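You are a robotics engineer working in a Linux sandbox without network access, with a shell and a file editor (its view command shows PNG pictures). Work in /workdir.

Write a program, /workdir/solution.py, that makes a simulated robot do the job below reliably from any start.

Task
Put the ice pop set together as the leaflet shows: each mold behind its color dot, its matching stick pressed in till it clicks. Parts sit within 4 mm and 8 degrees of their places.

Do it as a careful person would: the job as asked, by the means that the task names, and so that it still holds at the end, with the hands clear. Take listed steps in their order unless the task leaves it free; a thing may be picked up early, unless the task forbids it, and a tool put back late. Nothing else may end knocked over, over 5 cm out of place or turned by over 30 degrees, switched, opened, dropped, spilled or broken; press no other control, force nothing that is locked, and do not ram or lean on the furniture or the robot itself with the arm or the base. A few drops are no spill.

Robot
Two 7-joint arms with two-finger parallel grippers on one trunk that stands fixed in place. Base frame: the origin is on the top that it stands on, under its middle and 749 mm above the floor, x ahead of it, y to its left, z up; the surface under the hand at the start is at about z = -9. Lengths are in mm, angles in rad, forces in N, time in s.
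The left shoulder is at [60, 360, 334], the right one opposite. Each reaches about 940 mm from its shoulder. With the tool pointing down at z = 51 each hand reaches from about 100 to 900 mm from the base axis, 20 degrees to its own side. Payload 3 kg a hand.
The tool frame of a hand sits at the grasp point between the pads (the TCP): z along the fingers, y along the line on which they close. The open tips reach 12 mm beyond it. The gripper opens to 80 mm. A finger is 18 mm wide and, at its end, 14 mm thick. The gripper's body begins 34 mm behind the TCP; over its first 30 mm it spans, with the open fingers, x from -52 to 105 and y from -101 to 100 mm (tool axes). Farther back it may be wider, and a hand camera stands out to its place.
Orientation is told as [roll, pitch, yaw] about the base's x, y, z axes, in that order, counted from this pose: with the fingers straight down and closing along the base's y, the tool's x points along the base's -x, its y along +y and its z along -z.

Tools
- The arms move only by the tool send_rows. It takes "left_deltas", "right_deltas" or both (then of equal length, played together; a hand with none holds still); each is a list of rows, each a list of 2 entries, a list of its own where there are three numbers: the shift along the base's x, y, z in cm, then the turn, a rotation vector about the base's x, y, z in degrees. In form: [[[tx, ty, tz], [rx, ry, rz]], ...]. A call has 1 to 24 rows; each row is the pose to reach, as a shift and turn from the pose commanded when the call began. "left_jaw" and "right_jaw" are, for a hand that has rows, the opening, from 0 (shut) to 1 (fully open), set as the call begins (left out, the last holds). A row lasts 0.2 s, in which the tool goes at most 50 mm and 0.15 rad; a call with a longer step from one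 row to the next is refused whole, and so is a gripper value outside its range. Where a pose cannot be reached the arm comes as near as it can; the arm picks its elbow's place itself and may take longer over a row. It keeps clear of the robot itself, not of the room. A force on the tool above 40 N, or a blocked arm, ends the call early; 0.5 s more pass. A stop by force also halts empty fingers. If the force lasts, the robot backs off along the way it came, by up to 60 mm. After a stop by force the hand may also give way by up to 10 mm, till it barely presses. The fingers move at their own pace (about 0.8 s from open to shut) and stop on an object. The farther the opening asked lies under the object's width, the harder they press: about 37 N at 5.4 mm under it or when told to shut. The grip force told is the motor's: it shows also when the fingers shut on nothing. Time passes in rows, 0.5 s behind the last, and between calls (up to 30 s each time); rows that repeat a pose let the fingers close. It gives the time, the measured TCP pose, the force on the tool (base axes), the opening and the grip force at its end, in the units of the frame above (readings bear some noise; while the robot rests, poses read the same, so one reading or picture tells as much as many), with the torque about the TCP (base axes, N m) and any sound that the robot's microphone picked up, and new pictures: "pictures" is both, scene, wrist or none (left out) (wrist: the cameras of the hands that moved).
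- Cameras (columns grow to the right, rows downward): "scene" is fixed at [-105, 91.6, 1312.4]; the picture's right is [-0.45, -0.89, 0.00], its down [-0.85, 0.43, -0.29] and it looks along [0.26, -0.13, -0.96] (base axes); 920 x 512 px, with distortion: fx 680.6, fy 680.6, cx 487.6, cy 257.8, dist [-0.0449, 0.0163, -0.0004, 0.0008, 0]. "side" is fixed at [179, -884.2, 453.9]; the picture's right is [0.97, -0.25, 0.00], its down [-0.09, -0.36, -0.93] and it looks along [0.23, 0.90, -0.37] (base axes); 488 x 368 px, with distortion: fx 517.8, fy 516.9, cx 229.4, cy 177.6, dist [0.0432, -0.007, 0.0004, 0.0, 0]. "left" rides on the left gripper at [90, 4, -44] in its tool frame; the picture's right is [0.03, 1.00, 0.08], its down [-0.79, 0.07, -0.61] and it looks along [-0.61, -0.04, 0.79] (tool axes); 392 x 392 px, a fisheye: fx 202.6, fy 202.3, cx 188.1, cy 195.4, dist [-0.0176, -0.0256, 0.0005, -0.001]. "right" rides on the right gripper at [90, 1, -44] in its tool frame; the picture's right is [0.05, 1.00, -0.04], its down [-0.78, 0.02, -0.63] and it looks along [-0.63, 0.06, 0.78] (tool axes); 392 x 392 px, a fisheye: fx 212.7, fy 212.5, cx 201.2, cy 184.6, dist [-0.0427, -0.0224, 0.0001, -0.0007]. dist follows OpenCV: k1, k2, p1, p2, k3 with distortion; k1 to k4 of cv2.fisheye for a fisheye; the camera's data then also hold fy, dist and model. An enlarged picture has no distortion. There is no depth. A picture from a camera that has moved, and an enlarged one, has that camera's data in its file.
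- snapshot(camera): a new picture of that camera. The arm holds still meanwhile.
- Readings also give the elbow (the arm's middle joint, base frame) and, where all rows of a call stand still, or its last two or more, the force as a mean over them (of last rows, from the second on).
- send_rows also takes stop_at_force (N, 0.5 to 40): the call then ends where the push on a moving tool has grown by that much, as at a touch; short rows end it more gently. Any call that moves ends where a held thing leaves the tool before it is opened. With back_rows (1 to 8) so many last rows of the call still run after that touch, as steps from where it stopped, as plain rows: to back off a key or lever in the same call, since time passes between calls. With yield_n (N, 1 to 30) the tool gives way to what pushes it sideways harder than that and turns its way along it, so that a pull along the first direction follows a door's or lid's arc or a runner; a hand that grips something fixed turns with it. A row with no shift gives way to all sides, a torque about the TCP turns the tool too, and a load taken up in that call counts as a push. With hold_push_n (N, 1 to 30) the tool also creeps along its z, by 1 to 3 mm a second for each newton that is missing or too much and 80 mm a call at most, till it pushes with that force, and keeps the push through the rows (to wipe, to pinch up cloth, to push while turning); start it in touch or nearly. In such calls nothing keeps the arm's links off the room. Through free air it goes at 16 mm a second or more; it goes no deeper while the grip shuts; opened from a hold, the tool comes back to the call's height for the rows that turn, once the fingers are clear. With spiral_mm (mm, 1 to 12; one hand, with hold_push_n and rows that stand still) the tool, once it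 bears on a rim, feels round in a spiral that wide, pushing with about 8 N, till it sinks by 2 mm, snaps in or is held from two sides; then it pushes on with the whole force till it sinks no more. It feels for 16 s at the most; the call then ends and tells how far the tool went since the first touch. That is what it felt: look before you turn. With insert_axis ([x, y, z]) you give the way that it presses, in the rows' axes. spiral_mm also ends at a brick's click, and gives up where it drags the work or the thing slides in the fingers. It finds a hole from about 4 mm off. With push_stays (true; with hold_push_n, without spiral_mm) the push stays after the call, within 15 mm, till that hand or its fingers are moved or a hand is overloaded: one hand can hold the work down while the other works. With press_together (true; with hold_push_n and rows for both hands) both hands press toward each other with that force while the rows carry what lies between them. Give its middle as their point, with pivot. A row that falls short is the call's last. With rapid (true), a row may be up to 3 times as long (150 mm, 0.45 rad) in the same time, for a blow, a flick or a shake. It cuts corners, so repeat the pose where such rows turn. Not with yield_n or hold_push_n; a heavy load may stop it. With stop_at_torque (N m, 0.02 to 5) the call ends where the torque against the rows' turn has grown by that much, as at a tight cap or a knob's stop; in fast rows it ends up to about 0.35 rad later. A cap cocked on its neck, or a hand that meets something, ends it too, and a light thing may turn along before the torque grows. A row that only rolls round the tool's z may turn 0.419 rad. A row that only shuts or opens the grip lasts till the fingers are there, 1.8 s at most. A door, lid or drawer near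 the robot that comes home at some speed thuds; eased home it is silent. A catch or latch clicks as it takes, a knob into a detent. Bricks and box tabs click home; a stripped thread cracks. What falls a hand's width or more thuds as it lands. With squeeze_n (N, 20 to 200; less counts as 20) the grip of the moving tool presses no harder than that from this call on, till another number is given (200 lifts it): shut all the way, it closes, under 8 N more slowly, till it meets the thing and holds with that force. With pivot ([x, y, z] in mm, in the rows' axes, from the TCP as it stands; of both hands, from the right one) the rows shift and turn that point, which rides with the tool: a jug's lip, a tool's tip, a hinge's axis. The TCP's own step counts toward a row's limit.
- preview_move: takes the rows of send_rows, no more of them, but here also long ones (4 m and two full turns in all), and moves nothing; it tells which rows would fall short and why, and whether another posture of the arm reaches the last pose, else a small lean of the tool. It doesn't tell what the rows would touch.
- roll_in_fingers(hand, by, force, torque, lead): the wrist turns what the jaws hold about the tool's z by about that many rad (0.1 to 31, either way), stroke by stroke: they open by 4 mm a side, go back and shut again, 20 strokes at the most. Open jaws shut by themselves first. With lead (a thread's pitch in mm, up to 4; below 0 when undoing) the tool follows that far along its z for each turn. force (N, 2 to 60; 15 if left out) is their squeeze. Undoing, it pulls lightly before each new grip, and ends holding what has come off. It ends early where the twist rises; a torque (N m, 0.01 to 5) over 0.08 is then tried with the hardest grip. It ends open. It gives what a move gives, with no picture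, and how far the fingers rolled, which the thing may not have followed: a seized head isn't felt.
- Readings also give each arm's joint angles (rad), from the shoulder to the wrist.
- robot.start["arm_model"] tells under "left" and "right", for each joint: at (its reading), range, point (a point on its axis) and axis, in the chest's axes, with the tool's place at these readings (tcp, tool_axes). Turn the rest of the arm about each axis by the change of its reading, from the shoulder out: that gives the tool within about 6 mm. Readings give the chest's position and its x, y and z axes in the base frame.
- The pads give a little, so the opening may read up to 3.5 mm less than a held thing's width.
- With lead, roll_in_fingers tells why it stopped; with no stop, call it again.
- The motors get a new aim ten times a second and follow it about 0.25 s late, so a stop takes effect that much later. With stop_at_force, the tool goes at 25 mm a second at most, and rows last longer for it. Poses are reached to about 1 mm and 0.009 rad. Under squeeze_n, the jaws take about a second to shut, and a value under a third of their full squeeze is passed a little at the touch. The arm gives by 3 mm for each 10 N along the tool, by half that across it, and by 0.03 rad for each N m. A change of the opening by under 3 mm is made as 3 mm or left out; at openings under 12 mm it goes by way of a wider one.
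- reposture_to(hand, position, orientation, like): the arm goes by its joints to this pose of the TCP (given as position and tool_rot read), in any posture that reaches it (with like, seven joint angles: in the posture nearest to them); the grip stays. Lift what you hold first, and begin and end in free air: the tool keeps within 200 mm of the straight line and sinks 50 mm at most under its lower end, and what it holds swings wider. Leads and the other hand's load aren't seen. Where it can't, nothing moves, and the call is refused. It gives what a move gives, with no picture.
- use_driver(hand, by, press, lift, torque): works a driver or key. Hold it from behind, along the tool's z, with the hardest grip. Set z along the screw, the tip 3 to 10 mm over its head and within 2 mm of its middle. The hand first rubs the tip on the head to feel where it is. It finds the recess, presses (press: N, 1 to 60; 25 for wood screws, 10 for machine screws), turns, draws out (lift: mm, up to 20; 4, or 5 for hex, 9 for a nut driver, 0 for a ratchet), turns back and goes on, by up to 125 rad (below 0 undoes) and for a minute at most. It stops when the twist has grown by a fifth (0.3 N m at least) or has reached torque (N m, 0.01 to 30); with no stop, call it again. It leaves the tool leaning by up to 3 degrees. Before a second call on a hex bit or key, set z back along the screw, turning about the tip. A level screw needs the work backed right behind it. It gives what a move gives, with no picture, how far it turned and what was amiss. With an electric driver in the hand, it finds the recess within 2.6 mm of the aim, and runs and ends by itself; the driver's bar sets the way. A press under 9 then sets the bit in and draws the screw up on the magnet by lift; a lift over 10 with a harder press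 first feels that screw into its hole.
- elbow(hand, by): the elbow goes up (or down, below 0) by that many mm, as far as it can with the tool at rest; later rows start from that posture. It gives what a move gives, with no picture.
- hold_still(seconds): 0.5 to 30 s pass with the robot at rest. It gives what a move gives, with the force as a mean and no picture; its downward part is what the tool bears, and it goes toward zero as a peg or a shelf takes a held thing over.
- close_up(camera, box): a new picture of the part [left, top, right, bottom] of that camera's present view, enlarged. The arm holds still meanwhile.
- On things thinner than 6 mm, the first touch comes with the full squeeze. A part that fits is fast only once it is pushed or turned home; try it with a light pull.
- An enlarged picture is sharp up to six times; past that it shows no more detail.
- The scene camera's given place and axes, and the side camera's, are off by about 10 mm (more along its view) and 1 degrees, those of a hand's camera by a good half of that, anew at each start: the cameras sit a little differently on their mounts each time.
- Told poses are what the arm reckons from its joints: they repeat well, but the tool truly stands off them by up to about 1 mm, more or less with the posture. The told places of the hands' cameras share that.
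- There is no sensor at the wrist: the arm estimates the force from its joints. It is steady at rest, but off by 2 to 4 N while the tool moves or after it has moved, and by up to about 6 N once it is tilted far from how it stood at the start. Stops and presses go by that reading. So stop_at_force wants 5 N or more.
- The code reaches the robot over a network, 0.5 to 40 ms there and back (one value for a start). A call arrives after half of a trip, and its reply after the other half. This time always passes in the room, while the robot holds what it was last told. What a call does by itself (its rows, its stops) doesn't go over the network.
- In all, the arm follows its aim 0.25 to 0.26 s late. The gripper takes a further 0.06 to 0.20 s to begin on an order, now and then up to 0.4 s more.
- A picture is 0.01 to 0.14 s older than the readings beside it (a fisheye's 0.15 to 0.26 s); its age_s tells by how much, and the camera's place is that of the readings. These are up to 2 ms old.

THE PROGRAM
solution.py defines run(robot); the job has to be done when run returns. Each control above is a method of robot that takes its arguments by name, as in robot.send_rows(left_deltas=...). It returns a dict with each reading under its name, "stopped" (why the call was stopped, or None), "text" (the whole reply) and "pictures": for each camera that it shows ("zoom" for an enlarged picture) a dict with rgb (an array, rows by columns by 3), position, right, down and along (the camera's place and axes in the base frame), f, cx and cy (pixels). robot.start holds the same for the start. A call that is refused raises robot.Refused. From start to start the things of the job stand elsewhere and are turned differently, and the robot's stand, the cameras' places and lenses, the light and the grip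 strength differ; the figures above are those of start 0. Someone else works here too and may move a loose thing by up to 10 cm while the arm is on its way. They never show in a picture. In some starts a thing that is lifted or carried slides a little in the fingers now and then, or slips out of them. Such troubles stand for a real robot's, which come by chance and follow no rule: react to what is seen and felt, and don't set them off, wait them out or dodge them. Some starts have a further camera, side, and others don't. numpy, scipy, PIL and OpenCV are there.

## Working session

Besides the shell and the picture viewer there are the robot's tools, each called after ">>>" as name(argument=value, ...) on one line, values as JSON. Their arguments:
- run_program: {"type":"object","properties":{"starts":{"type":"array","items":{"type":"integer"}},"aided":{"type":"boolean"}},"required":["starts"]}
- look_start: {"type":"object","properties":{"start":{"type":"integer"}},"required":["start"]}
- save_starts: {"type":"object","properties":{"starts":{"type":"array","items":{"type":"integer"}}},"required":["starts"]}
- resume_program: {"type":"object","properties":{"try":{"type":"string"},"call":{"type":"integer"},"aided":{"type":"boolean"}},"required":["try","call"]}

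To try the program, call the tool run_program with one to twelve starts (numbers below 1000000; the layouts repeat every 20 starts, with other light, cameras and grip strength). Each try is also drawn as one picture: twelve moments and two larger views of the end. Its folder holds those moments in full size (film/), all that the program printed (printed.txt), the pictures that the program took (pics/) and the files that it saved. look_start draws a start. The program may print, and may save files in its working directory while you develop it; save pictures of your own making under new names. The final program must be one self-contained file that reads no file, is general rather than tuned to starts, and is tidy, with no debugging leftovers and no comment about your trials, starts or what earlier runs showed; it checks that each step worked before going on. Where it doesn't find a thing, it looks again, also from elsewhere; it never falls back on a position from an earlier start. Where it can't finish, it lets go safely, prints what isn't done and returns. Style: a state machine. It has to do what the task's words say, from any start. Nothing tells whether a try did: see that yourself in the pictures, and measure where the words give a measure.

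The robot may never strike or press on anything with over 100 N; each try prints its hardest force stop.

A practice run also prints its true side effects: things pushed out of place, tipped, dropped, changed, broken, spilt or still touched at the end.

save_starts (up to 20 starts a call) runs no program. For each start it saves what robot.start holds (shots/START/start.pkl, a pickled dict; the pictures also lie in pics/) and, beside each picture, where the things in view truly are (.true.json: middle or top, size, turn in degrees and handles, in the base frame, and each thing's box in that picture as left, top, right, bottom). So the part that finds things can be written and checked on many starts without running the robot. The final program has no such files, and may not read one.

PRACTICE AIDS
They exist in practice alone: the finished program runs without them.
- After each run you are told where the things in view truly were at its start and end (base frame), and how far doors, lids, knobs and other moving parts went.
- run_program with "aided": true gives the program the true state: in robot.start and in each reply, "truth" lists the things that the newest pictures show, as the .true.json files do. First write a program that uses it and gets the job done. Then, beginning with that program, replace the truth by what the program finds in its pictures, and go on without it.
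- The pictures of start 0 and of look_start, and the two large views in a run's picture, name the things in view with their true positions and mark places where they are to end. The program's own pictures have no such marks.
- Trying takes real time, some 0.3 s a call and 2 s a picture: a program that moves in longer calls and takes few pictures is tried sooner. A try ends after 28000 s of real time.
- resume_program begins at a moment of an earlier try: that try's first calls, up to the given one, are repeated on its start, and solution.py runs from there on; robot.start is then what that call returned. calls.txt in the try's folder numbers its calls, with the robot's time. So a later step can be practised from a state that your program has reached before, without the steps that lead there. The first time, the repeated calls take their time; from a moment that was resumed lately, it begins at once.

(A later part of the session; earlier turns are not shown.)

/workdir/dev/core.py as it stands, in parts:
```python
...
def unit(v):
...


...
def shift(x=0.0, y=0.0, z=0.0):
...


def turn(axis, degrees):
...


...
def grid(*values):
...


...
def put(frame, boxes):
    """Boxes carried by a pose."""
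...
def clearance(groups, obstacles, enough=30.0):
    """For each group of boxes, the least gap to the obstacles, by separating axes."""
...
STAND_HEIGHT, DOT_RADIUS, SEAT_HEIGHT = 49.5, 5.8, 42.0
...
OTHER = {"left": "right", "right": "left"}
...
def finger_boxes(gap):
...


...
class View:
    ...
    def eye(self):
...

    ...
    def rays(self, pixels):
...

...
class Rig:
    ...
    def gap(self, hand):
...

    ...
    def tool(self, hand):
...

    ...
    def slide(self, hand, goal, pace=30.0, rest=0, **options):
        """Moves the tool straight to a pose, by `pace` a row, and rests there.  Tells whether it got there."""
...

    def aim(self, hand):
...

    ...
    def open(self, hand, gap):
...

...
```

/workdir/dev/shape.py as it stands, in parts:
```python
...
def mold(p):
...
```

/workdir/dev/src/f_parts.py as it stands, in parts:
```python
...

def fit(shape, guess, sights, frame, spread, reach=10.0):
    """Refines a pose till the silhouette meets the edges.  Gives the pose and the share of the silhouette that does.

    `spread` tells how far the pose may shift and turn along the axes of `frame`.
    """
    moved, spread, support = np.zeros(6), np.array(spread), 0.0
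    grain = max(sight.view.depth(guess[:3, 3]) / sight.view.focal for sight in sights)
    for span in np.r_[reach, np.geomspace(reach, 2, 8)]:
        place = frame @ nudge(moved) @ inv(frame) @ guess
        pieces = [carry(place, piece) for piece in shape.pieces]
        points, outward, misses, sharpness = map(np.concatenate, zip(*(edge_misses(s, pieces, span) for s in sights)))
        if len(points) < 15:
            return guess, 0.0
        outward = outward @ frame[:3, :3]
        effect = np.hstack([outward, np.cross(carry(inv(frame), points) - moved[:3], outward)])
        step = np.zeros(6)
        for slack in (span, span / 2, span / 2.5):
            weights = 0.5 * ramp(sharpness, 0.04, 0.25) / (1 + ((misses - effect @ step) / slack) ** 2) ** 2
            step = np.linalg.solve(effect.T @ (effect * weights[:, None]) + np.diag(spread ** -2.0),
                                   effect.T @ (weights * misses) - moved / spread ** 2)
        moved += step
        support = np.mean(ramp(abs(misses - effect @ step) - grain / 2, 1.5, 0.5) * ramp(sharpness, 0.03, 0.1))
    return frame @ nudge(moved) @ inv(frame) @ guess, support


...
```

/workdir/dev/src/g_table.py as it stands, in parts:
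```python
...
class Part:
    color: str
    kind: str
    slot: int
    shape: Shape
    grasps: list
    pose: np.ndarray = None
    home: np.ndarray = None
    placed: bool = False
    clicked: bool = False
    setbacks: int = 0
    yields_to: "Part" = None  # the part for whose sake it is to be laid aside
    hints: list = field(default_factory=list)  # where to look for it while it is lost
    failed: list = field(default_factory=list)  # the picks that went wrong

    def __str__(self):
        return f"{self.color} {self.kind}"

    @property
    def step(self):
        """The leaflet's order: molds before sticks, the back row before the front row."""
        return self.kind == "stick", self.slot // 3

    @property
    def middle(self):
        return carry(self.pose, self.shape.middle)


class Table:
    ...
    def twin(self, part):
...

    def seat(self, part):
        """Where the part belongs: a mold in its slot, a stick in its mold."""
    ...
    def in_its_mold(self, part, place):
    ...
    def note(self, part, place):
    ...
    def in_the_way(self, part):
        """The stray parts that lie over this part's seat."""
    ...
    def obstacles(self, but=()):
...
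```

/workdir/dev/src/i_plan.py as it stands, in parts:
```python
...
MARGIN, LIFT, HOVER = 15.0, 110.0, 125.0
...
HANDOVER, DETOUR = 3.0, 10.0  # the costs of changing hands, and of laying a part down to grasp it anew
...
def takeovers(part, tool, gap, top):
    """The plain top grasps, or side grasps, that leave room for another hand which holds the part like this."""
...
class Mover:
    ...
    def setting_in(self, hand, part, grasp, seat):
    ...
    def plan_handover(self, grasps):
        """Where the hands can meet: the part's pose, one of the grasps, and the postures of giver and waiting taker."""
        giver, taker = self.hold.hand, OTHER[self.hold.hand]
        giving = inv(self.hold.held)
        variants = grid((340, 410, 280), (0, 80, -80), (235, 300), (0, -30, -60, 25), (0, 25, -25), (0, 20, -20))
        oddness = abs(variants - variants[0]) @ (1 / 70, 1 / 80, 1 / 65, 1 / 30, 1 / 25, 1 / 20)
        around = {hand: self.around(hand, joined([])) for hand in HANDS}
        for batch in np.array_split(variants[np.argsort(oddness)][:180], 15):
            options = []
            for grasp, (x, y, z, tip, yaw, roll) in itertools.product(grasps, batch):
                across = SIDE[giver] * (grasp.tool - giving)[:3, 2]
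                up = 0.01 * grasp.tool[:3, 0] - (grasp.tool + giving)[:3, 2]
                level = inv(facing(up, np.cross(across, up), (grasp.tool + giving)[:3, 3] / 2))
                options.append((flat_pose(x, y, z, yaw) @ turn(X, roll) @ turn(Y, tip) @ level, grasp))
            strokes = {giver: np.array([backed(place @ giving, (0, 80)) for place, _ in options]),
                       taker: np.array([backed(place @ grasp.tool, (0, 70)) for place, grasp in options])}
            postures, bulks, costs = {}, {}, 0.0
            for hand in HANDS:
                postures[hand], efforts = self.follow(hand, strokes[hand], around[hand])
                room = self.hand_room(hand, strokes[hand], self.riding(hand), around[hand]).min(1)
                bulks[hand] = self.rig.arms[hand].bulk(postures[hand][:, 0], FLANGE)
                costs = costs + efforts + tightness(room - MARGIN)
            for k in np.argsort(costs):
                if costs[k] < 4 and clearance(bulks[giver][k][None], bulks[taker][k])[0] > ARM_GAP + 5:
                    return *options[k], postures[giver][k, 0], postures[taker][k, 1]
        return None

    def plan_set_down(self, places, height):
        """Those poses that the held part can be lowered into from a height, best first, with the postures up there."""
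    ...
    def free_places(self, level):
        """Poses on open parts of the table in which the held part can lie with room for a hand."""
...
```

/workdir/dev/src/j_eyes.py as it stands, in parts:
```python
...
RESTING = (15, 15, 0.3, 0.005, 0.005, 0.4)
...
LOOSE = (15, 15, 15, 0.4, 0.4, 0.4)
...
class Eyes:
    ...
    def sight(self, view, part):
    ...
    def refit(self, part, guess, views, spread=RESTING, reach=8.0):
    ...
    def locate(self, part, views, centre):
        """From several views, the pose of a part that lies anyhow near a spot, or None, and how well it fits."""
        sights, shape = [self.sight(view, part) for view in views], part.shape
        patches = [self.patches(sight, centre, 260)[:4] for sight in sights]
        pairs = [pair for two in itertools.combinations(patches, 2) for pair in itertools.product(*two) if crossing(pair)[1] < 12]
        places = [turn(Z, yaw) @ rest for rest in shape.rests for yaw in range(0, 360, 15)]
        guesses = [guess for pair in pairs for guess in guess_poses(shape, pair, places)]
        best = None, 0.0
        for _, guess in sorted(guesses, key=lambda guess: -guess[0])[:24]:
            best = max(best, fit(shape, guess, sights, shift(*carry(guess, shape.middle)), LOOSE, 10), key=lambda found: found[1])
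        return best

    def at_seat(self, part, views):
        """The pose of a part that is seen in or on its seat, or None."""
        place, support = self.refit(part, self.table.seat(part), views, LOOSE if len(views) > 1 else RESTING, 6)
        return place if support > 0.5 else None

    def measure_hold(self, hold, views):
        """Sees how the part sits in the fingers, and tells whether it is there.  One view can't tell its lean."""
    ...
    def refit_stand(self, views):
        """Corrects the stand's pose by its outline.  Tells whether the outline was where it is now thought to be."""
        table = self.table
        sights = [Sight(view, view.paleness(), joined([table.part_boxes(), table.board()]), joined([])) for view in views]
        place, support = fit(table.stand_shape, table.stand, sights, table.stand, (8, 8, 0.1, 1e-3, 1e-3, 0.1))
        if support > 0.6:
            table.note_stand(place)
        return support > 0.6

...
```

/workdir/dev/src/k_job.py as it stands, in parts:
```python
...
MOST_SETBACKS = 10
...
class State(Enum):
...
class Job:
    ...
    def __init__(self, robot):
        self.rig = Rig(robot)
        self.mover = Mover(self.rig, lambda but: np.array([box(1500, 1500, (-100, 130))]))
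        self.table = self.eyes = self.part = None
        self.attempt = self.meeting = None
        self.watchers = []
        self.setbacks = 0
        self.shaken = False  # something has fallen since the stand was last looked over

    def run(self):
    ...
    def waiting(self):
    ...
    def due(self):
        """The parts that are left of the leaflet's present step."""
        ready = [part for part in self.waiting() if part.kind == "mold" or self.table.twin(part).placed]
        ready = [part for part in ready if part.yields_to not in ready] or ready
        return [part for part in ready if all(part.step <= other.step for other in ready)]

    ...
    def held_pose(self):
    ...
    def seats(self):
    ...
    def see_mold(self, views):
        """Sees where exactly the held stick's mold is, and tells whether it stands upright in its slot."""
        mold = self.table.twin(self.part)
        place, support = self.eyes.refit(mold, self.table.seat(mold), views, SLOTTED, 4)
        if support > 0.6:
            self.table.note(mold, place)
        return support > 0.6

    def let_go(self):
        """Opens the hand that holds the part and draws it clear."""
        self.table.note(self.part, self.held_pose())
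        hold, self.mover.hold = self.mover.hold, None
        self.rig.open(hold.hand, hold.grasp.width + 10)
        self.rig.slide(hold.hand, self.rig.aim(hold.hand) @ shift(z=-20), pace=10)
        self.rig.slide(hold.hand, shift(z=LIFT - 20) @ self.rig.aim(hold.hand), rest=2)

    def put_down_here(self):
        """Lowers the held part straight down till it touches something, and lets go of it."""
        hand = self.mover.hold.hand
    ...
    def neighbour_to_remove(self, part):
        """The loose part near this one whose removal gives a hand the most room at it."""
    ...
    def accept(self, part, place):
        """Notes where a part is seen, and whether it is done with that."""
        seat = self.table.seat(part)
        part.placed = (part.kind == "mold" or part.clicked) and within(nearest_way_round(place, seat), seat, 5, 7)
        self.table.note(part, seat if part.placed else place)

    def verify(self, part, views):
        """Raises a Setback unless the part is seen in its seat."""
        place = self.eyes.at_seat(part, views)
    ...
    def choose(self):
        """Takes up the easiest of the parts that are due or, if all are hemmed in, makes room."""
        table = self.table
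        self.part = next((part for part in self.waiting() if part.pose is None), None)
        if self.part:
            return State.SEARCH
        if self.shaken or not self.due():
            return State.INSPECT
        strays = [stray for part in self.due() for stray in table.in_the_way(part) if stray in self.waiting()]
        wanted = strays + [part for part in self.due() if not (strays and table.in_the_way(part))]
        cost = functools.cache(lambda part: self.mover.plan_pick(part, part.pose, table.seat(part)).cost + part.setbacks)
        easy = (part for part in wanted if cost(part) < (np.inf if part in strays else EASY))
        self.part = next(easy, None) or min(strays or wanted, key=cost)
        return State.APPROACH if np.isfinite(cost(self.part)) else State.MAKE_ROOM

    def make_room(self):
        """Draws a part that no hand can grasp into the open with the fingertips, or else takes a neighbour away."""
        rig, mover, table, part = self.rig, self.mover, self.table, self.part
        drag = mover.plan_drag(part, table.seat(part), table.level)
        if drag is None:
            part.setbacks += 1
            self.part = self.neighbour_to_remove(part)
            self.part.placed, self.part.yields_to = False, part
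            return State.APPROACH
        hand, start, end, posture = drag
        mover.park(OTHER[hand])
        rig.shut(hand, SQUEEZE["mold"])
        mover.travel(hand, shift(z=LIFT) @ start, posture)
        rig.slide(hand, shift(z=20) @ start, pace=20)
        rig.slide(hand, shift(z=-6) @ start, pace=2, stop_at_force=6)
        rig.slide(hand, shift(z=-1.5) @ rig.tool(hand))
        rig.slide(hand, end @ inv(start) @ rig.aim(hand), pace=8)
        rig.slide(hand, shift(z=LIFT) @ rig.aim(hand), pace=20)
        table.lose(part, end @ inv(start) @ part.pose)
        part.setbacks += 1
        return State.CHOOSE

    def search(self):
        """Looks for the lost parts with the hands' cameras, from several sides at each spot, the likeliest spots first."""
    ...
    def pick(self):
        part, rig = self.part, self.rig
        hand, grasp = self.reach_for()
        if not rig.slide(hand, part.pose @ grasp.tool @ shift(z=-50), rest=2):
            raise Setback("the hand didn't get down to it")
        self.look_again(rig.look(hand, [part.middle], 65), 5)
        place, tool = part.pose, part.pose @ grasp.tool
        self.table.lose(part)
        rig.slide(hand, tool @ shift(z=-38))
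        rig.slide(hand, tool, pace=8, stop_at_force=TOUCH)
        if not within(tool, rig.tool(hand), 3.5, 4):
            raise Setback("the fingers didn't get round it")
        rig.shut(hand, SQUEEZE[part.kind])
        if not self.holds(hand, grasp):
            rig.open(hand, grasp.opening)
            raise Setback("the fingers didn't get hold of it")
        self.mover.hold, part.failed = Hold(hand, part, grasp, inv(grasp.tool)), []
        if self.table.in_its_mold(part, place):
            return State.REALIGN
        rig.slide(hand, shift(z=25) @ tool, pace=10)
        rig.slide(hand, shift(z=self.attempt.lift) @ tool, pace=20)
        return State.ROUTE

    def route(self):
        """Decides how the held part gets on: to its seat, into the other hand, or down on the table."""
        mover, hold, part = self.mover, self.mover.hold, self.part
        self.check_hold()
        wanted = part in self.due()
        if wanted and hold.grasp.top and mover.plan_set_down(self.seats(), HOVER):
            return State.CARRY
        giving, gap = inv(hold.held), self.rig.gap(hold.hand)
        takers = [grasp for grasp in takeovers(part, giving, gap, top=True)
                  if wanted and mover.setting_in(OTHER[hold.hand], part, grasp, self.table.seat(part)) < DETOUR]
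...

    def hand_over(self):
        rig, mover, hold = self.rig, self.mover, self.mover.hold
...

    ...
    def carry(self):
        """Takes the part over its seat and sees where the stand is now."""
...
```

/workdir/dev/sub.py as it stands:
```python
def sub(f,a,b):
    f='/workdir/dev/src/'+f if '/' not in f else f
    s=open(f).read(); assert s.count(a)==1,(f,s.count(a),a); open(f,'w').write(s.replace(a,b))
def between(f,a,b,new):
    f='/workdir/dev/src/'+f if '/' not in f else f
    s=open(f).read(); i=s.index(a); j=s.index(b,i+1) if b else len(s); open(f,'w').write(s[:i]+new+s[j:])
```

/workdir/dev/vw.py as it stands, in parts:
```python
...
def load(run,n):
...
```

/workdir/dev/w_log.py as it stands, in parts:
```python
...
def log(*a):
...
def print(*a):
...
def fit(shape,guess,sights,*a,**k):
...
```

```bash
cd /workdir/dev; python3 - <<'E'
from sub import *
sub('g_table.py','''    yields_to: "Part" = None  # the part for whose sake it is to be laid aside\n''','')
sub('k_job.py','''        ready = [part for part in ready if part.yields_to not in ready] or ready\n''','')
sub('k_job.py','''        self.shaken = False  # something has fallen since the stand was last looked over\n''',
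'''        self.shaken = False  # whether something has fallen since the stand was last looked over
        self.hemmed = None  # the part for which others are being laid aside\n''')
sub('k_job.py','''        strays = [stray for part in self.due() for stray in table.in_the_way(part) if stray in self.waiting()]
        wanted = strays + [part for part in self.due() if not (strays and table.in_the_way(part))]
''','''        strays = [stray for part in self.due() for stray in table.in_the_way(part) if stray in self.waiting()]
        wanted = strays + [part for part in self.due() if not (strays and table.in_the_way(part))]
        if self.hemmed in self.waiting():
            strays = wanted = [self.hemmed]
''')
sub('k_job.py','''            self.part = self.neighbour_to_remove(part)
            self.part.placed, self.part.yields_to = False, part
''','''            self.hemmed, self.part = part, self.neighbour_to_remove(part)
''')
sub('k_job.py','''        if self.table.in_its_mold(part, place):
            return State.REALIGN
''','''        if part is self.hemmed:
            self.hemmed = None
        if self.table.in_its_mold(part, place):
            return State.REALIGN
''')
between('k_job.py',"        wanted = part in self.due()\n","    def hand_over(",'''        wanted = part in self.due() and self.hemmed not in self.waiting()
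        if wanted and hold.grasp.top and mover.plan_set_down(self.seats(), HOVER):
            return State.CARRY
        tops, sides = (takeovers(part, inv(hold.held), self.rig.gap(hold.hand), top) for top in (True, False))
        self.meeting = wanted and mover.plan_handover(
            [grasp for grasp in tops if mover.setting_in(OTHER[hold.hand], part, grasp, self.table.seat(part)) < DETOUR])
        if not self.meeting and not mover.plan_set_down(mover.free_places(self.table.level), LIFT):
            part.setbacks += 1
            self.meeting = part.setbacks < 2 * MOST_SETBACKS and (mover.plan_handover(sides) or mover.plan_handover(tops))
        return State.HAND_OVER if self.meeting else State.LAY_DOWN

''')
sub('i_plan.py','''        for batch in np.array_split(variants[np.argsort(oddness)][:180], 15):''','''        for batch in np.array_split(variants[np.argsort(oddness)][:180], 15) if grasps else []:''')
sub('k_job.py','''        if support > 0.6:
            self.table.note(mold, place)
''','''        if support > 0.6:
            self.table.note(mold, place)
            mold.placed = True
''')
sub('k_job.py','''        self.table.note(part, seat if part.placed else place)
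''','''        self.table.note(part, seat if part.placed else place)
        if part.placed and part.kind == "stick":
            self.accept(self.table.twin(part), seat)
''')
between('k_job.py','''        self.table.note(self.part, self.held_pose())
        hold, self.mover.hold''','''        self.rig.slide(hold.hand, self.rig.aim(hold.hand) @ shift(z=-20)''','''        hold = self.mover.hold
        gaps = hold.grasp.width + np.arange(22, 9, -3)
        room = clearance(put(self.rig.tool(hold.hand), np.array([finger_boxes(gap) for gap in gaps])), self.table.obstacles())
        self.table.note(self.part, self.held_pose())
        self.mover.hold = None
        self.rig.open(hold.hand, gaps[np.argmax(room >= min(room[-1], 3))])
''')
between('j_eyes.py','''        best = None, 0.0
        for _, guess in sorted(guesses, key=lambda guess: -guess[0])[:24]:''',"    def at_seat(",'''
        def best_of(starts):
            return max((fit(shape, start, sights, shift(*carry(start, shape.middle)), LOOSE) for start in starts),
                       key=lambda found: found[1], default=(None, 0.0))

        place, support = best_of(guess for _, guess in sorted(guesses, key=lambda guess: -guess[0])[:24])
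        if place is None:
            return None, 0.0
        return best_of(place @ shift(*shape.middle + along * Z) @ turn(X, flip) @ shift(*-shape.middle)
                       for flip, along in grid((0, 180), (0, -14, 14)))

''')
sub('j_eyes.py',"place, support = best_of(guess","place, _ = best_of(guess")
E
cd /workdir; dev/build.sh dev/w_log.py dev/w_drop.py; cd dev
cat > t_loc.py <<'E'
from vw import *
import re,glob,time
for f in sorted(glob.glob('/workdir/runs/'+sys.argv[1]+'/log.txt')):
    run=f.split('/')[-2]
    for l in open(f):
        m=re.search(r'locate (\w+ \w+) \[([\d, ]+)\] \S+ (\S+)',l)
        if m and float(m.group(3))<float(sys.argv[2]):
            V=[load(run,int(n)) for n in m.group(2).split(',')]; v,tb,e=V[0]; p=tb.by[m.group(1)]
            t=v.d['truth'].get(f'{p.color} ice pop {p.kind}')
            A=[np.eye(3)-np.outer(*[unit(x[0].rays(np.array(x[0].rgb.shape[1::-1])/2))]*2) for x in V]
            c=np.linalg.lstsq(sum(A),sum(a@x[0].eye for a,x in zip(A,V)),rcond=None)[0]
            t0=time.time(); pl,s=e.locate(p,[x[0] for x in V],c)
            print(run,l.split()[0],p,v.n,'was',m.group(3),'now %.2f'%s,'spot',c.round(),t and t['centre'],t and pl is not None and ((carry(pl,p.shape.middle)-t['centre']).round(),round(np.degrees(np.arccos(pl[2,2]))),t['tilt']),round(time.time()-t0),flush=True)
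E
python3 t_loc.py '021_*' 0.76
```

```text
021_start44 234.9 orange mold 43 was 0.75 now 0.75 spot [398. 210.  37.] [396.0, 211.0, 11.0] (array([-0.,  1.,  1.]), 86, 86) 4
021_start44 1429.3 purple stick 242 was 0.68 now 0.67 spot [ 380. -116.   37.] [358.0, -89.0, 26.0] (array([-1.,  0., -1.]), 114, 114) 4
021_start44 1632.5 purple stick 271 was 0.72 now 0.72 spot [ 415. -100.   36.] [416.0, -99.0, 26.0] (array([-1.,  0., -1.]), 113, 114) 4
021_start48 148.7 yellow mold 25 was 0.45 now 0.87 spot [263. -18.  41.] [265.0, -4.0, 89.0] (array([-0., -0., -0.]), 0, 0) 3
021_start48 179.4 yellow mold 30 was 0.41 now 0.87 spot [262.  -4.  42.] [265.0, -4.0, 89.0] (array([-0.,  0., -0.]), 0, 0) 3
021_start48 210.5 yellow mold 35 was 0.45 now 0.89 spot [283. -11.  33.] [265.0, -4.0, 89.0] (array([-0.,  0., -0.]), 0, 0) 3
021_start48 235.5 yellow mold 40 was 0.45 now 0.88 spot [261.  -7.  42.] [265.0, -4.0, 89.0] (array([-0., -0., -0.]), 0, 0) 3
021_start48 259.7 yellow mold 45 was 0.0 now 0.00 spot [426. 200.  35.] [265.0, -4.0, 89.0] False 0
021_start51 980.6 red stick 147 was 0.26 now 0.96 spot [312. -68.  49.] [301.0, -78.0, 73.0] (array([ 0.,  0., -0.]), 16, 16) 5
021_start51 1170.3 red mold 186 was 0.0 now 0.02 spot [299. -86.  51.] [294.0, -96.0, 37.0] (array([   5., -155., -197.]), 177, 0) 4
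021_start51 1229.9 red mold 196 was 0.0 now 0.00 spot [301. -86.  50.] [294.0, -96.0, 37.0] (array([   3., -153., -186.]), 0, 0) 4
021_start51 1258.3 red mold 201 was 0.71 now 0.80 spot [ 206. -198.   41.] [294.0, -96.0, 37.0] (array([ 49., -20., -12.]), 80, 0) 2
021_start51 1282.6 red mold 206 was 0.74 now 0.87 spot [ 341. -103.   52.] [294.0, -96.0, 37.0] (array([-0.,  2., -0.]), 1, 0) 4
```

```bash
cd /workdir/dev; python3 - <<'E'
from sub import *
sub('f_parts.py',"def fit(shape, guess, sights, frame, spread, reach=10.0):","def fit(shape, guess, sights, frame, spread, reach, fewest=15):")
sub('f_parts.py',"    `spread` tells how far the pose may shift and turn along the axes of `frame`.\n","    `spread` tells how far the pose may shift and turn along the axes of `frame`, `reach` how far off an edge\n    is looked for, and `fewest` how many points of the silhouette have to be in sight.\n")
sub('f_parts.py',"if len(points) < 15:","if len(points) < fewest:")
sub('j_eyes.py',"shift(*carry(start, shape.middle)), LOOSE) for start in starts),","shift(*carry(start, shape.middle)), LOOSE, 10, 80) for start in starts),")
sub('j_eyes.py',"(8, 8, 0.1, 1e-3, 1e-3, 0.1))","(8, 8, 0.1, 1e-3, 1e-3, 0.1), 10)")
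E
grep -n "[ (=]fit(" src/*.py; cd /workdir; dev/build.sh dev/w_log.py dev/w_drop.py; cd dev; python3 t_loc.py '021_*' 1 | cut -c1-60,100-170
```

```text
src/f_parts.py:71:def fit(shape, guess, sights, frame, spread, reach, fewest=15):
src/j_eyes.py:25:        return fit(part.shape, guess, sights, shift(*carry(guess, part.shape.middle)), spread, reach)
src/j_eyes.py:41:            place, support = fit(shape, guess, [sight], shift(*carry(guess, shape.middle)), RESTING, 6)
src/j_eyes.py:54:            return max((fit(shape, start, sights, shift(*carry(start, shape.middle)), LOOSE, 10, 80) for start in starts),
src/j_eyes.py:76:            found = fit(hold.part.shape, guess, sights, tool, spread, 6)
src/j_eyes.py:99:        place, support = fit(table.stand_shape, table.stand, sights, table.stand, (8, 8, 0.1, 1e-3, 1e-3, 0.1), 10)
021_start40 317.3 orange mold 55 was 0.86 now 0.86 spot [322y([-0.,  0., -0.]), 87, 88) 3
021_start40 407.3 orange mold 70 was 0.92 now 0.91 spot [304y([-1., -0., -0.]), 56, 55) 3
021_start40 527.7 orange mold 89 was 0.87 now 0.88 spot [316y([-0., -0., -0.]), 87, 88) 3
021_start40 1072.9 purple stick 182 was 0.83 now 0.83 spot [] (array([-1., -1.,  0.]), 106, 106) 3
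021_start40 1275.8 purple stick 217 was 0.96 now 0.96 spot [rray([-0., -0., -0.]), 106, 106) 4
021_start44 174.7 orange mold 32 was 0.87 now 0.87 spot [414y([-1.,  0.,  0.]), 87, 86) 4
021_start44 234.9 orange mold 43 was 0.75 now 0.75 spot [398y([-0.,  1.,  1.]), 86, 86) 4
021_start44 484.4 blue mold 82 was 0.95 now 0.95 spot [396. [-0.,  0., -1.]), 86, 85) 4
021_start44 981.6 red stick 155 was 0.9 now 0.90 spot [266. [ 0.,  1., -0.]), 61, 61) 4
021_start44 1429.3 purple stick 242 was 0.68 now 0.67 spot [ (array([-1.,  0., -1.]), 114, 114) 4
021_start44 1632.5 purple stick 271 was 0.72 now 0.72 spot [ (array([-1.,  0., -1.]), 113, 114) 4
021_start46 558.8 yellow stick 93 was 0.94 now 0.93 spot [ 1(array([1., 1., 0.]), 106, 106) 5
021_start46 726.5 red stick 118 was 0.8 now 0.80 spot [ 328.ray([-1.,  1.,  0.]), 105, 106) 6
021_start46 845.0 yellow stick 137 was 0.93 now 0.92 spot [3ay([-0.,  1., -0.]), 43, 42) 5
021_start48 148.7 yellow mold 25 was 0.45 now 0.87 spot [263([-0., -0., -0.]), 0, 0) 3
021_start48 179.4 yellow mold 30 was 0.41 now 0.87 spot [262([-0.,  0., -0.]), 0, 0) 3
021_start48 210.5 yellow mold 35 was 0.45 now 0.89 spot [283([-0.,  0., -0.]), 0, 0) 3
021_start48 235.5 yellow mold 40 was 0.45 now 0.88 spot [261([-0., -0., -0.]), 0, 0) 4
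021_start48 259.7 yellow mold 45 was 0.0 now 0.00 spot [426.
021_start48 289.6 yellow mold 50 was 0.85 now 0.86 spot [198([ 0., -0., -0.]), 0, 0) 4
021_start48 407.8 orange mold 73 was 0.81 now 0.81 spot [422y([0., 0., 2.]), 85, 86) 4
021_start48 429.9 blue mold 78 was 0.89 now 0.89 spot [435. [-1.,  0.,  1.]), 86, 86) 4
021_start48 600.1 red mold 105 was 0.87 now 0.84 spot [313. [-0., -0., -0.]), 84, 83) 4
021_start48 714.7 red mold 124 was 0.89 now 0.90 spot [334. 0., 0., 1.]), 91, 88) 4
021_start51 126.1 yellow mold 21 was 0.87 now 0.87 spot [327([-0.,  0.,  0.]), 75, 75) 5
021_start51 152.2 orange mold 26 was 0.79 now 0.79 spot [390([1., 0., 0.]), 86, 86) 4
021_start51 538.8 green mold 89 was 0.89 now 0.89 spot [  82ay([ 0., -1.,  0.]), 87, 86) 1
021_start51 980.6 red stick 147 was 0.26 now 0.96 spot [312.([ 0.,  0., -0.]), 16, 16) 5
021_start51 1009.4 red stick 152 was 0.92 now 0.93 spot [300y([ 0.,  0., -0.]), 17, 16) 5
021_start51 1170.3 red mold 186 was 0.0 now 0.02 spot [299. [   5., -155., -197.]), 177, 0) 4
021_start51 1201.2 red mold 191 was 0.83 now 0.37 spot [199.([ -2.,   3., -10.]), 26, 0) 2
021_start51 1229.9 red mold 196 was 0.0 now 0.00 spot [301. [   3., -153., -186.]), 0, 0) 4
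021_start51 1258.3 red mold 201 was 0.71 now 0.00 spot [ 206ray([ 31.,  -7., -40.]), 86, 0) 2
021_start51 1282.6 red mold 206 was 0.74 now 0.58 spot [ 341ray([  4., -19., -12.]), 132, 0) 3
021_start58 138.6 yellow mold 21 was 0.94 now 0.95 spot [305y([0., 0., 0.]), 90, 90) 3
021_start58 300.0 orange mold 48 was 0.83 now 0.83 spot [391y([-0., -1.,  0.]), 80, 79) 4
021_start58 445.2 yellow mold 69 was 0.94 now 0.94 spot [172([ 0., -0.,  0.]), 87, 86) 4
021_start58 518.2 yellow mold 80 was 0.93 now 0.93 spot [245([-0., -0.,  1.]), 86, 86) 4
021_start58 627.2 yellow mold 99 was 0.87 now 0.87 spot [277y([0., 0., 1.]), 93, 93) 5
021_start58 657.8 blue mold 104 was 0.92 now 0.92 spot [310.([ 0., -1.,  0.]), 85, 86) 3
```

```bash
cd /workdir/dev; python3 - <<'E'
from sub import *
between('j_eyes.py',"    def at_seat(","    def measure_hold(",'''    def at_seat(self, part, views):
        """The pose of a part that is seen in or on its seat, upright or leaning in the slot, or None."""
        pivot, best = shift(z=-SEAT_HEIGHT * self.table.scale), (None, 0.5)
        for lean in (0, 14, -14):
            guess = self.table.seat(part) @ pivot @ turn(X, lean) @ inv(pivot)
            if best[1] < 0.7:
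                best = max(best, self.refit(part, guess, views, LOOSE if len(views) > 1 else RESTING, 6), key=lambda found: found[1])
        return best[0]

''')
E
cd /workdir; dev/build.sh dev/w_log.py dev/w_drop.py
```

```text
(no output)
```

>>> run_program(starts=[41,42,43,44,46,47,49,51], aided=true)

```text
start 41: the program ran to its end; ended at 1468 s after 990 calls; force stops 0; side effects: none; picture: runs/022_start41/film.png
truly, at the start (base frame, mm): ice pop stand middle [262.0, 22.0, 17.0], turned -159.0 degrees; red ice pop mold middle [243.0, 327.0, 8.0], turned 85.0 degrees; orange ice pop mold middle [234.0, 256.0, 8.0], turned 84.0 degrees; yellow ice pop mold middle [370.0, 410.0, 8.0], turned 86.0 degrees; green ice pop mold middle [375.0, 310.0, 8.0], turned -137.0 degrees; blue ice pop mold middle [376.0, 227.0, 8.0], turned 93.0 degrees; purple ice pop mold middle [251.0, 409.0, 8.0], turned 85.0 degrees; red ice pop stick middle [221.0, -134.0, 55.0], turned 73.0 degrees; orange ice pop stick middle [283.0, -280.0, 55.0], turned -94.0 degrees; yellow ice pop stick middle [203.0, -270.0, 55.0], turned 83.0 degrees; green ice pop stick middle [212.0, -202.0, 55.0], turned 83.0 degrees; blue ice pop stick middle [300.0, -145.0, 55.0], turned -99.0 degrees; purple ice pop stick middle [291.0, -212.0, 55.0], turned -82.0 degrees; leaflet middle [524.0, 10.0, 125.0], turned -94.0 degrees; mold tray middle [304.0, 321.0, -1.0], turned -95.0 degrees
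truly, at the end (base frame, mm): ice pop stand middle [262.0, 22.0, 17.0], turned -159.0 degrees; red ice pop mold middle [334.0, 18.0, 40.0], turned 22.0 degrees; orange ice pop mold middle [273.0, -7.0, 40.0], turned 21.0 degrees; yellow ice pop mold middle [211.0, -32.0, 40.0], turned 21.0 degrees; green ice pop mold middle [312.0, 75.0, 40.0], turned 21.0 degrees; blue ice pop mold middle [250.0, 51.0, 40.0], turned 21.0 degrees; purple ice pop mold middle [189.0, 26.0, 40.0], turned 22.0 degrees; red ice pop stick middle [334.0, 18.0, 73.0], turned 22.0 degrees; orange ice pop stick middle [273.0, -7.0, 73.0], turned -159.0 degrees; yellow ice pop stick middle [211.0, -32.0, 73.0], turned -158.0 degrees; green ice pop stick middle [313.0, 75.0, 73.0], turned 21.0 degrees; blue ice pop stick middle [250.0, 51.0, 73.0], turned -159.0 degrees; purple ice pop stick middle [189.0, 26.0, 73.0], turned -158.0 degrees
4 setbacks; All molds are in the stand and all sticks have clicked.

start 42: the program ran to its end; ended at 1666 s after 1177 calls; force stops 4, the hardest at 59 N; side effects: none; picture: runs/022_start42/film.png
truly, at the start (base frame, mm): ice pop stand middle [278.0, -6.0, 16.0], turned 93.0 degrees; red ice pop mold middle [348.0, 268.0, 8.0], turned 78.0 degrees; orange ice pop mold middle [337.0, 203.0, 8.0], turned -107.0 degrees; yellow ice pop mold middle [455.0, 241.0, 8.0], turned -128.0 degrees; green ice pop mold middle [482.0, 311.0, 8.0], turned -123.0 degrees; blue ice pop mold middle [451.0, 171.0, 8.0], turned 73.0 degrees; purple ice pop mold middle [365.0, 344.0, 8.0], turned 78.0 degrees; red ice pop stick middle [238.0, -288.0, 53.0], turned -90.0 degrees; orange ice pop stick middle [238.0, -221.0, 53.0], turned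 -90.0 degrees; yellow ice pop stick middle [316.0, -288.0, 53.0], turned -90.0 degrees; green ice pop stick middle [316.0, -355.0, 53.0], turned -90.0 degrees; blue ice pop stick middle [237.0, -354.0, 53.0], turned -90.0 degrees; purple ice pop stick middle [317.0, -222.0, 53.0], turned -104.0 degrees; leaflet middle [593.0, -63.0, 125.0], turned -102.0 degrees; bamboo drying board middle [277.0, -288.0, 24.0], turned -90.0 degrees; mold tray middle [406.0, 255.0, -1.0], turned -102.0 degrees
truly, at the end (base frame, mm): ice pop stand middle [278.0, -6.0, 16.0], turned 92.0 degrees; red ice pop mold middle [250.0, -73.0, 39.0], turned 93.0 degrees; orange ice pop mold middle [247.0, -7.0, 39.0], turned -88.0 degrees; yellow ice pop mold middle [245.0, 57.0, 39.0], turned 93.0 degrees; green ice pop mold middle [310.0, -69.0, 39.0], turned 92.0 degrees; blue ice pop mold middle [308.0, -5.0, 39.0], turned 92.0 degrees; purple ice pop mold middle [305.0, 59.0, 39.0], turned 91.0 degrees; red ice pop stick middle [249.0, -72.0, 71.0], turned -87.0 degrees; orange ice pop stick middle [247.0, -7.0, 71.0], turned 92.0 degrees; yellow ice pop stick middle [245.0, 56.0, 71.0], turned -87.0 degrees; green ice pop stick middle [310.0, -69.0, 71.0], turned 92.0 degrees; blue ice pop stick middle [309.0, -5.0, 71.0], turned -88.0 degrees; purple ice pop stick middle [305.0, 60.0, 71.0], turned -89.0 degrees
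6 setbacks; All molds are in the stand and all sticks have clicked.

start 43: the program ran to its end; ended at 1811 s after 1161 calls; force stops 0; side effects: none; picture: runs/022_start43/film.png
truly, at the start (base frame, mm): ice pop stand middle [271.0, -104.0, 19.0], turned 2.0 degrees; red ice pop mold middle [236.0, 178.0, 10.0], turned 90.0 degrees; orange ice pop mold middle [245.0, 83.0, 10.0], turned 98.0 degrees; yellow ice pop mold middle [348.0, 247.0, 10.0], turned 106.0 degrees; green ice pop mold middle [368.0, 180.0, 10.0], turned 81.0 degrees; blue ice pop mold middle [355.0, 99.0, 10.0], turned -4.0 degrees; purple ice pop mold middle [235.0, 258.0, 10.0], turned 90.0 degrees; red ice pop stick middle [288.0, -298.0, 59.0], turned -75.0 degrees; orange ice pop stick middle [244.0, -457.0, 59.0], turned 105.0 degrees; yellow ice pop stick middle [225.0, -389.0, 59.0], turned -59.0 degrees; green ice pop stick middle [306.0, -367.0, 59.0], turned 105.0 degrees; blue ice pop stick middle [207.0, -320.0, 59.0], turned 115.0 degrees; purple ice pop stick middle [324.0, -436.0, 59.0], turned -75.0 degrees; leaflet middle [552.0, 33.0, 127.0], turned -88.0 degrees; bamboo drying board middle [266.0, -378.0, 28.0], turned -75.0 degrees
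truly, at the end (base frame, mm): ice pop stand middle [271.0, -105.0, 19.0], turned 2.0 degrees; red ice pop mold middle [202.0, -76.0, 43.0], turned -178.0 degrees; orange ice pop mold middle [271.0, -73.0, 43.0], turned 2.0 degrees; yellow ice pop mold middle [339.0, -69.0, 43.0], turned 2.0 degrees; green ice pop mold middle [155.0, -4.0, 6.0], turned 106.0 degrees; blue ice pop mold middle [273.0, -138.0, 43.0], turned 2.0 degrees; purple ice pop mold middle [342.0, -135.0, 43.0], turned -177.0 degrees; red ice pop stick middle [203.0, -76.0, 78.0], turned -178.0 degrees; orange ice pop stick middle [271.0, -73.0, 78.0], turned 1.0 degrees; yellow ice pop stick middle [340.0, -69.0, 78.0], turned 2.0 degrees; green ice pop stick middle [306.0, -368.0, 59.0], turned 104.0 degrees; blue ice pop stick middle [554.0, -131.0, 17.0], turned 61.0 degrees; purple ice pop stick middle [343.0, -135.0, 78.0], turned 3.0 degrees; bamboo drying board middle [266.0, -378.0, 28.0], turned -75.0 degrees
9 setbacks; Not done: green mold, blue stick, green stick.

start 44: the program ran to its end; ended at 3140 s after 2235 calls; force stops 0; side effects: none; picture: runs/022_start44/film.png
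truly, at the start (base frame, mm): ice pop stand middle [291.0, -2.0, 20.0], turned 4.0 degrees; red ice pop mold middle [274.0, 303.0, 11.0], turned 90.0 degrees; orange ice pop mold middle [403.0, 224.0, 11.0], turned -75.0 degrees; yellow ice pop mold middle [385.0, 384.0, 11.0], turned -104.0 degrees; green ice pop mold middle [269.0, 231.0, 11.0], turned -98.0 degrees; blue ice pop mold middle [413.0, 299.0, 11.0], turned -91.0 degrees; purple ice pop mold middle [275.0, 382.0, 11.0], turned 90.0 degrees; red ice pop stick middle [283.0, -176.0, 60.0], turned -90.0 degrees; orange ice pop stick middle [284.0, -249.0, 60.0], turned -93.0 degrees; yellow ice pop stick middle [367.0, -320.0, 60.0], turned -95.0 degrees; green ice pop stick middle [367.0, -176.0, 60.0], turned 90.0 degrees; blue ice pop stick middle [283.0, -320.0, 60.0], turned -90.0 degrees; purple ice pop stick middle [367.0, -248.0, 60.0], turned 90.0 degrees; leaflet middle [586.0, 21.0, 127.0], turned -92.0 degrees; bamboo drying board middle [325.0, -248.0, 29.0], turned -90.0 degrees; mold tray middle [334.0, 302.0, 2.0], turned -90.0 degrees
truly, at the end (base frame, mm): ice pop stand middle [291.0, -2.0, 20.0], turned 4.0 degrees; red ice pop mold middle [219.0, 24.0, 45.0], turned 4.0 degrees; orange ice pop mold middle [289.0, 30.0, 44.0], turned 4.0 degrees; yellow ice pop mold middle [358.0, 36.0, 44.0], turned 5.0 degrees; green ice pop mold middle [223.0, -39.0, 45.0], turned 4.0 degrees; blue ice pop mold middle [294.0, -35.0, 44.0], turned 4.0 degrees; purple ice pop mold middle [364.0, -28.0, 44.0], turned 4.0 degrees; red ice pop stick middle [218.0, -13.0, 92.0], turned -168.0 degrees; orange ice pop stick middle [289.0, 30.0, 79.0], turned 4.0 degrees; yellow ice pop stick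 middle [358.0, 36.0, 79.0], turned 5.0 degrees; green ice pop stick middle [174.0, -100.0, 14.0], turned -5.0 degrees; blue ice pop stick middle [294.0, -35.0, 79.0], turned 5.0 degrees; purple ice pop stick middle [364.0, -28.0, 79.0], turned -176.0 degrees
26 setbacks; Not done: red mold, red stick, green stick.

start 46: the program ran to its end; ended at 1776 s after 1327 calls; force stops 0; side effects: none; picture: runs/022_start46/film.png
truly, at the start (base frame, mm): ice pop stand middle [320.0, 14.0, 22.0], turned 29.0 degrees; red ice pop mold middle [311.0, 273.0, 14.0], turned 91.0 degrees; orange ice pop mold middle [293.0, 202.0, 14.0], turned 90.0 degrees; yellow ice pop mold middle [445.0, 359.0, 14.0], turned 74.0 degrees; green ice pop mold middle [428.0, 281.0, 14.0], turned 97.0 degrees; blue ice pop mold middle [449.0, 190.0, 14.0], turned 53.0 degrees; purple ice pop mold middle [310.0, 355.0, 14.0], turned 91.0 degrees; red ice pop stick middle [411.0, -352.0, 61.0], turned -76.0 degrees; orange ice pop stick middle [328.0, -283.0, 61.0], turned 105.0 degrees; yellow ice pop stick middle [329.0, -353.0, 61.0], turned 91.0 degrees; green ice pop stick middle [327.0, -213.0, 61.0], turned -88.0 degrees; blue ice pop stick middle [410.0, -212.0, 61.0], turned 91.0 degrees; purple ice pop stick middle [411.0, -282.0, 61.0], turned 91.0 degrees; leaflet middle [630.0, -13.0, 130.0], turned -90.0 degrees; bamboo drying board middle [369.0, -282.0, 30.0], turned -89.0 degrees; mold tray middle [372.0, 274.0, 5.0], turned -89.0 degrees
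truly, at the end (base frame, mm): ice pop stand middle [319.0, 15.0, 22.0], turned 29.0 degrees; red ice pop mold middle [243.0, 9.0, 46.0], turned 29.0 degrees; orange ice pop mold middle [304.0, 43.0, 46.0], turned -150.0 degrees; yellow ice pop mold middle [364.0, 76.0, 46.0], turned 29.0 degrees; green ice pop mold middle [276.0, -46.0, 46.0], turned 29.0 degrees; blue ice pop mold middle [335.0, -13.0, 46.0], turned 29.0 degrees; purple ice pop mold middle [395.0, 19.0, 46.0], turned 29.0 degrees; red ice pop stick middle [244.0, 10.0, 80.0], turned -153.0 degrees; orange ice pop stick middle [304.0, 43.0, 80.0], turned -150.0 degrees; yellow ice pop stick middle [448.0, -280.0, 17.0], turned -115.0 degrees; green ice pop stick middle [276.0, -46.0, 80.0], turned -151.0 degrees; blue ice pop stick middle [336.0, -13.0, 80.0], turned 29.0 degrees; purple ice pop stick middle [396.0, 20.0, 80.0], turned -151.0 degrees; bamboo drying board middle [369.0, -282.0, 30.0], turned -89.0 degrees
6 setbacks; Not done: yellow stick.

start 47: the program ran to its end; ended at 1713 s after 1173 calls; force stops 0; side effects: none; picture: runs/022_start47/film.png
truly, at the start (base frame, mm): ice pop stand middle [237.0, 27.0, 23.0], turned 23.0 degrees; red ice pop mold middle [227.0, 280.0, 14.0], turned 93.0 degrees; orange ice pop mold middle [232.0, 195.0, 14.0], turned -87.0 degrees; yellow ice pop mold middle [342.0, 218.0, 14.0], turned 115.0 degrees; green ice pop mold middle [335.0, 297.0, 14.0], turned -78.0 degrees; blue ice pop mold middle [332.0, 386.0, 14.0], turned -88.0 degrees; purple ice pop mold middle [221.0, 366.0, 14.0], turned 93.0 degrees; red ice pop stick middle [284.0, -192.0, 61.0], turned 94.0 degrees; orange ice pop stick middle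 [365.0, -186.0, 61.0], turned 94.0 degrees; yellow ice pop stick middle [375.0, -323.0, 61.0], turned 94.0 degrees; green ice pop stick middle [294.0, -329.0, 61.0], turned 94.0 degrees; blue ice pop stick middle [289.0, -261.0, 61.0], turned -75.0 degrees; purple ice pop stick middle [370.0, -255.0, 61.0], turned 94.0 degrees; bamboo drying board middle [330.0, -258.0, 31.0], turned -86.0 degrees; leaflet middle [565.0, 36.0, 131.0], turned -84.0 degrees; mold tray middle [290.0, 284.0, 5.0], turned -87.0 degrees
truly, at the end (base frame, mm): ice pop stand middle [237.0, 27.0, 23.0], turned 23.0 degrees; red ice pop mold middle [163.0, 30.0, 46.0], turned 23.0 degrees; orange ice pop mold middle [224.0, 56.0, 46.0], turned -157.0 degrees; yellow ice pop mold middle [286.0, 82.0, 46.0], turned -158.0 degrees; green ice pop mold middle [188.0, -28.0, 46.0], turned 23.0 degrees; blue ice pop mold middle [250.0, -2.0, 46.0], turned 24.0 degrees; purple ice pop mold middle [310.0, 25.0, 46.0], turned 23.0 degrees; red ice pop stick middle [164.0, 30.0, 80.0], turned 24.0 degrees; orange ice pop stick middle [224.0, 56.0, 79.0], turned -158.0 degrees; yellow ice pop stick middle [286.0, 83.0, 80.0], turned 22.0 degrees; green ice pop stick middle [189.0, -28.0, 80.0], turned 23.0 degrees; blue ice pop stick middle [250.0, -2.0, 79.0], turned 24.0 degrees; purple ice pop stick middle [311.0, 25.0, 80.0], turned -157.0 degrees
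6 setbacks; All molds are in the stand and all sticks have clicked.

start 49: the program ran to its end; ended at 4621 s after 3137 calls; force stops 2, the hardest at 41 N; side effects: none; picture: runs/022_start49/film.png
truly, at the start (base frame, mm): ice pop stand middle [216.0, -36.0, 19.0], turned -157.0 degrees; red ice pop mold middle [236.0, 244.0, 10.0], turned 86.0 degrees; orange ice pop mold middle [230.0, 168.0, 10.0], turned 59.0 degrees; yellow ice pop mold middle [357.0, 145.0, 10.0], turned -103.0 degrees; green ice pop mold middle [348.0, 320.0, 10.0], turned 86.0 degrees; blue ice pop mold middle [352.0, 254.0, 10.0], turned 83.0 degrees; purple ice pop mold middle [242.0, 319.0, 10.0], turned 86.0 degrees; red ice pop stick middle [288.0, -311.0, 58.0], turned 78.0 degrees; orange ice pop stick middle [206.0, -313.0, 58.0], turned 95.0 degrees; yellow ice pop stick middle [287.0, -241.0, 58.0], turned 91.0 degrees; green ice pop stick middle [207.0, -382.0, 58.0], turned -89.0 degrees; blue ice pop stick middle [289.0, -381.0, 58.0], turned -89.0 degrees; purple ice pop stick middle [205.0, -243.0, 58.0], turned -89.0 degrees; leaflet middle [511.0, -101.0, 127.0], turned -97.0 degrees; bamboo drying board middle [247.0, -312.0, 27.0], turned -89.0 degrees
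truly, at the end (base frame, mm): ice pop stand middle [196.0, 11.0, 19.0], turned -164.0 degrees; red ice pop mold middle [269.0, -1.0, 43.0], turned -164.0 degrees; orange ice pop mold middle [205.0, -19.0, 43.0], turned 16.0 degrees; yellow ice pop mold middle [138.0, -39.0, 43.0], turned 16.0 degrees; green ice pop mold middle [252.0, 60.0, 43.0], turned 16.0 degrees; blue ice pop mold middle [186.0, 42.0, 43.0], turned -164.0 degrees; purple ice pop mold middle [123.0, 23.0, 43.0], turned 16.0 degrees; red ice pop stick middle [269.0, -1.0, 77.0], turned 16.0 degrees; orange ice pop stick middle [205.0, -19.0, 77.0], turned -164.0 degrees; yellow ice pop stick middle [139.0, -38.0, 77.0], turned 16.0 degrees; green ice pop stick middle [250.0, 68.0, 76.0], turned 16.0 degrees; blue ice pop stick middle [187.0, 42.0, 77.0], turned -164.0 degrees; purple ice pop stick middle [123.0, 23.0, 77.0], turned -165.0 degrees
20 setbacks; Not done: green mold, green stick.

start 51: the program ran to its end; ended at 1661 s after 1143 calls; force stops 0; side effects: none; picture: runs/022_start51/film.png
truly, at the start (base frame, mm): ice pop stand middle [362.0, -120.0, 14.0], turned 6.0 degrees; red ice pop mold middle [264.0, 196.0, 6.0], turned 96.0 degrees; orange ice pop mold middle [380.0, 116.0, 6.0], turned 94.0 degrees; yellow ice pop mold middle [382.0, 200.0, 6.0], turned -83.0 degrees; green ice pop mold middle [278.0, 101.0, 6.0], turned 130.0 degrees; blue ice pop mold middle [400.0, 280.0, 6.0], turned -132.0 degrees; purple ice pop mold middle [255.0, 282.0, 6.0], turned 96.0 degrees; red ice pop stick middle [323.0, -296.0, 52.0], turned 111.0 degrees; orange ice pop stick middle [357.0, -426.0, 52.0], turned 112.0 degrees; yellow ice pop stick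 middle [400.0, -276.0, 52.0], turned 105.0 degrees; green ice pop stick middle [433.0, -407.0, 52.0], turned -81.0 degrees; blue ice pop stick middle [417.0, -341.0, 52.0], turned -90.0 degrees; purple ice pop stick middle [340.0, -361.0, 52.0], turned 110.0 degrees; leaflet middle [613.0, -26.0, 123.0], turned -87.0 degrees; bamboo drying board middle [378.0, -351.0, 22.0], turned -75.0 degrees; mold tray middle [328.0, 203.0, -3.0], turned -84.0 degrees
truly, at the end (base frame, mm): ice pop stand middle [364.0, -129.0, 14.0], turned 3.0 degrees; red ice pop mold middle [296.0, -103.0, 37.0], turned -177.0 degrees; orange ice pop mold middle [363.0, -98.0, 37.0], turned 3.0 degrees; yellow ice pop mold middle [511.0, -253.0, 2.0], turned -141.0 degrees; green ice pop mold middle [301.0, -163.0, 37.0], turned 3.0 degrees; blue ice pop mold middle [365.0, -160.0, 37.0], turned 2.0 degrees; purple ice pop mold middle [432.0, -156.0, 37.0], turned 4.0 degrees; red ice pop stick middle [297.0, -103.0, 70.0], turned -177.0 degrees; orange ice pop stick middle [363.0, -98.0, 70.0], turned -177.0 degrees; yellow ice pop stick middle [476.0, 394.0, 9.0], turned 15.0 degrees; green ice pop stick middle [301.0, -163.0, 70.0], turned 4.0 degrees; blue ice pop stick middle [366.0, -160.0, 70.0], turned -178.0 degrees; purple ice pop stick middle [432.0, -156.0, 70.0], turned -176.0 degrees; bamboo drying board middle [378.0, -352.0, 22.0], turned -75.0 degrees
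10 setbacks; Not done: yellow mold, yellow stick.
```

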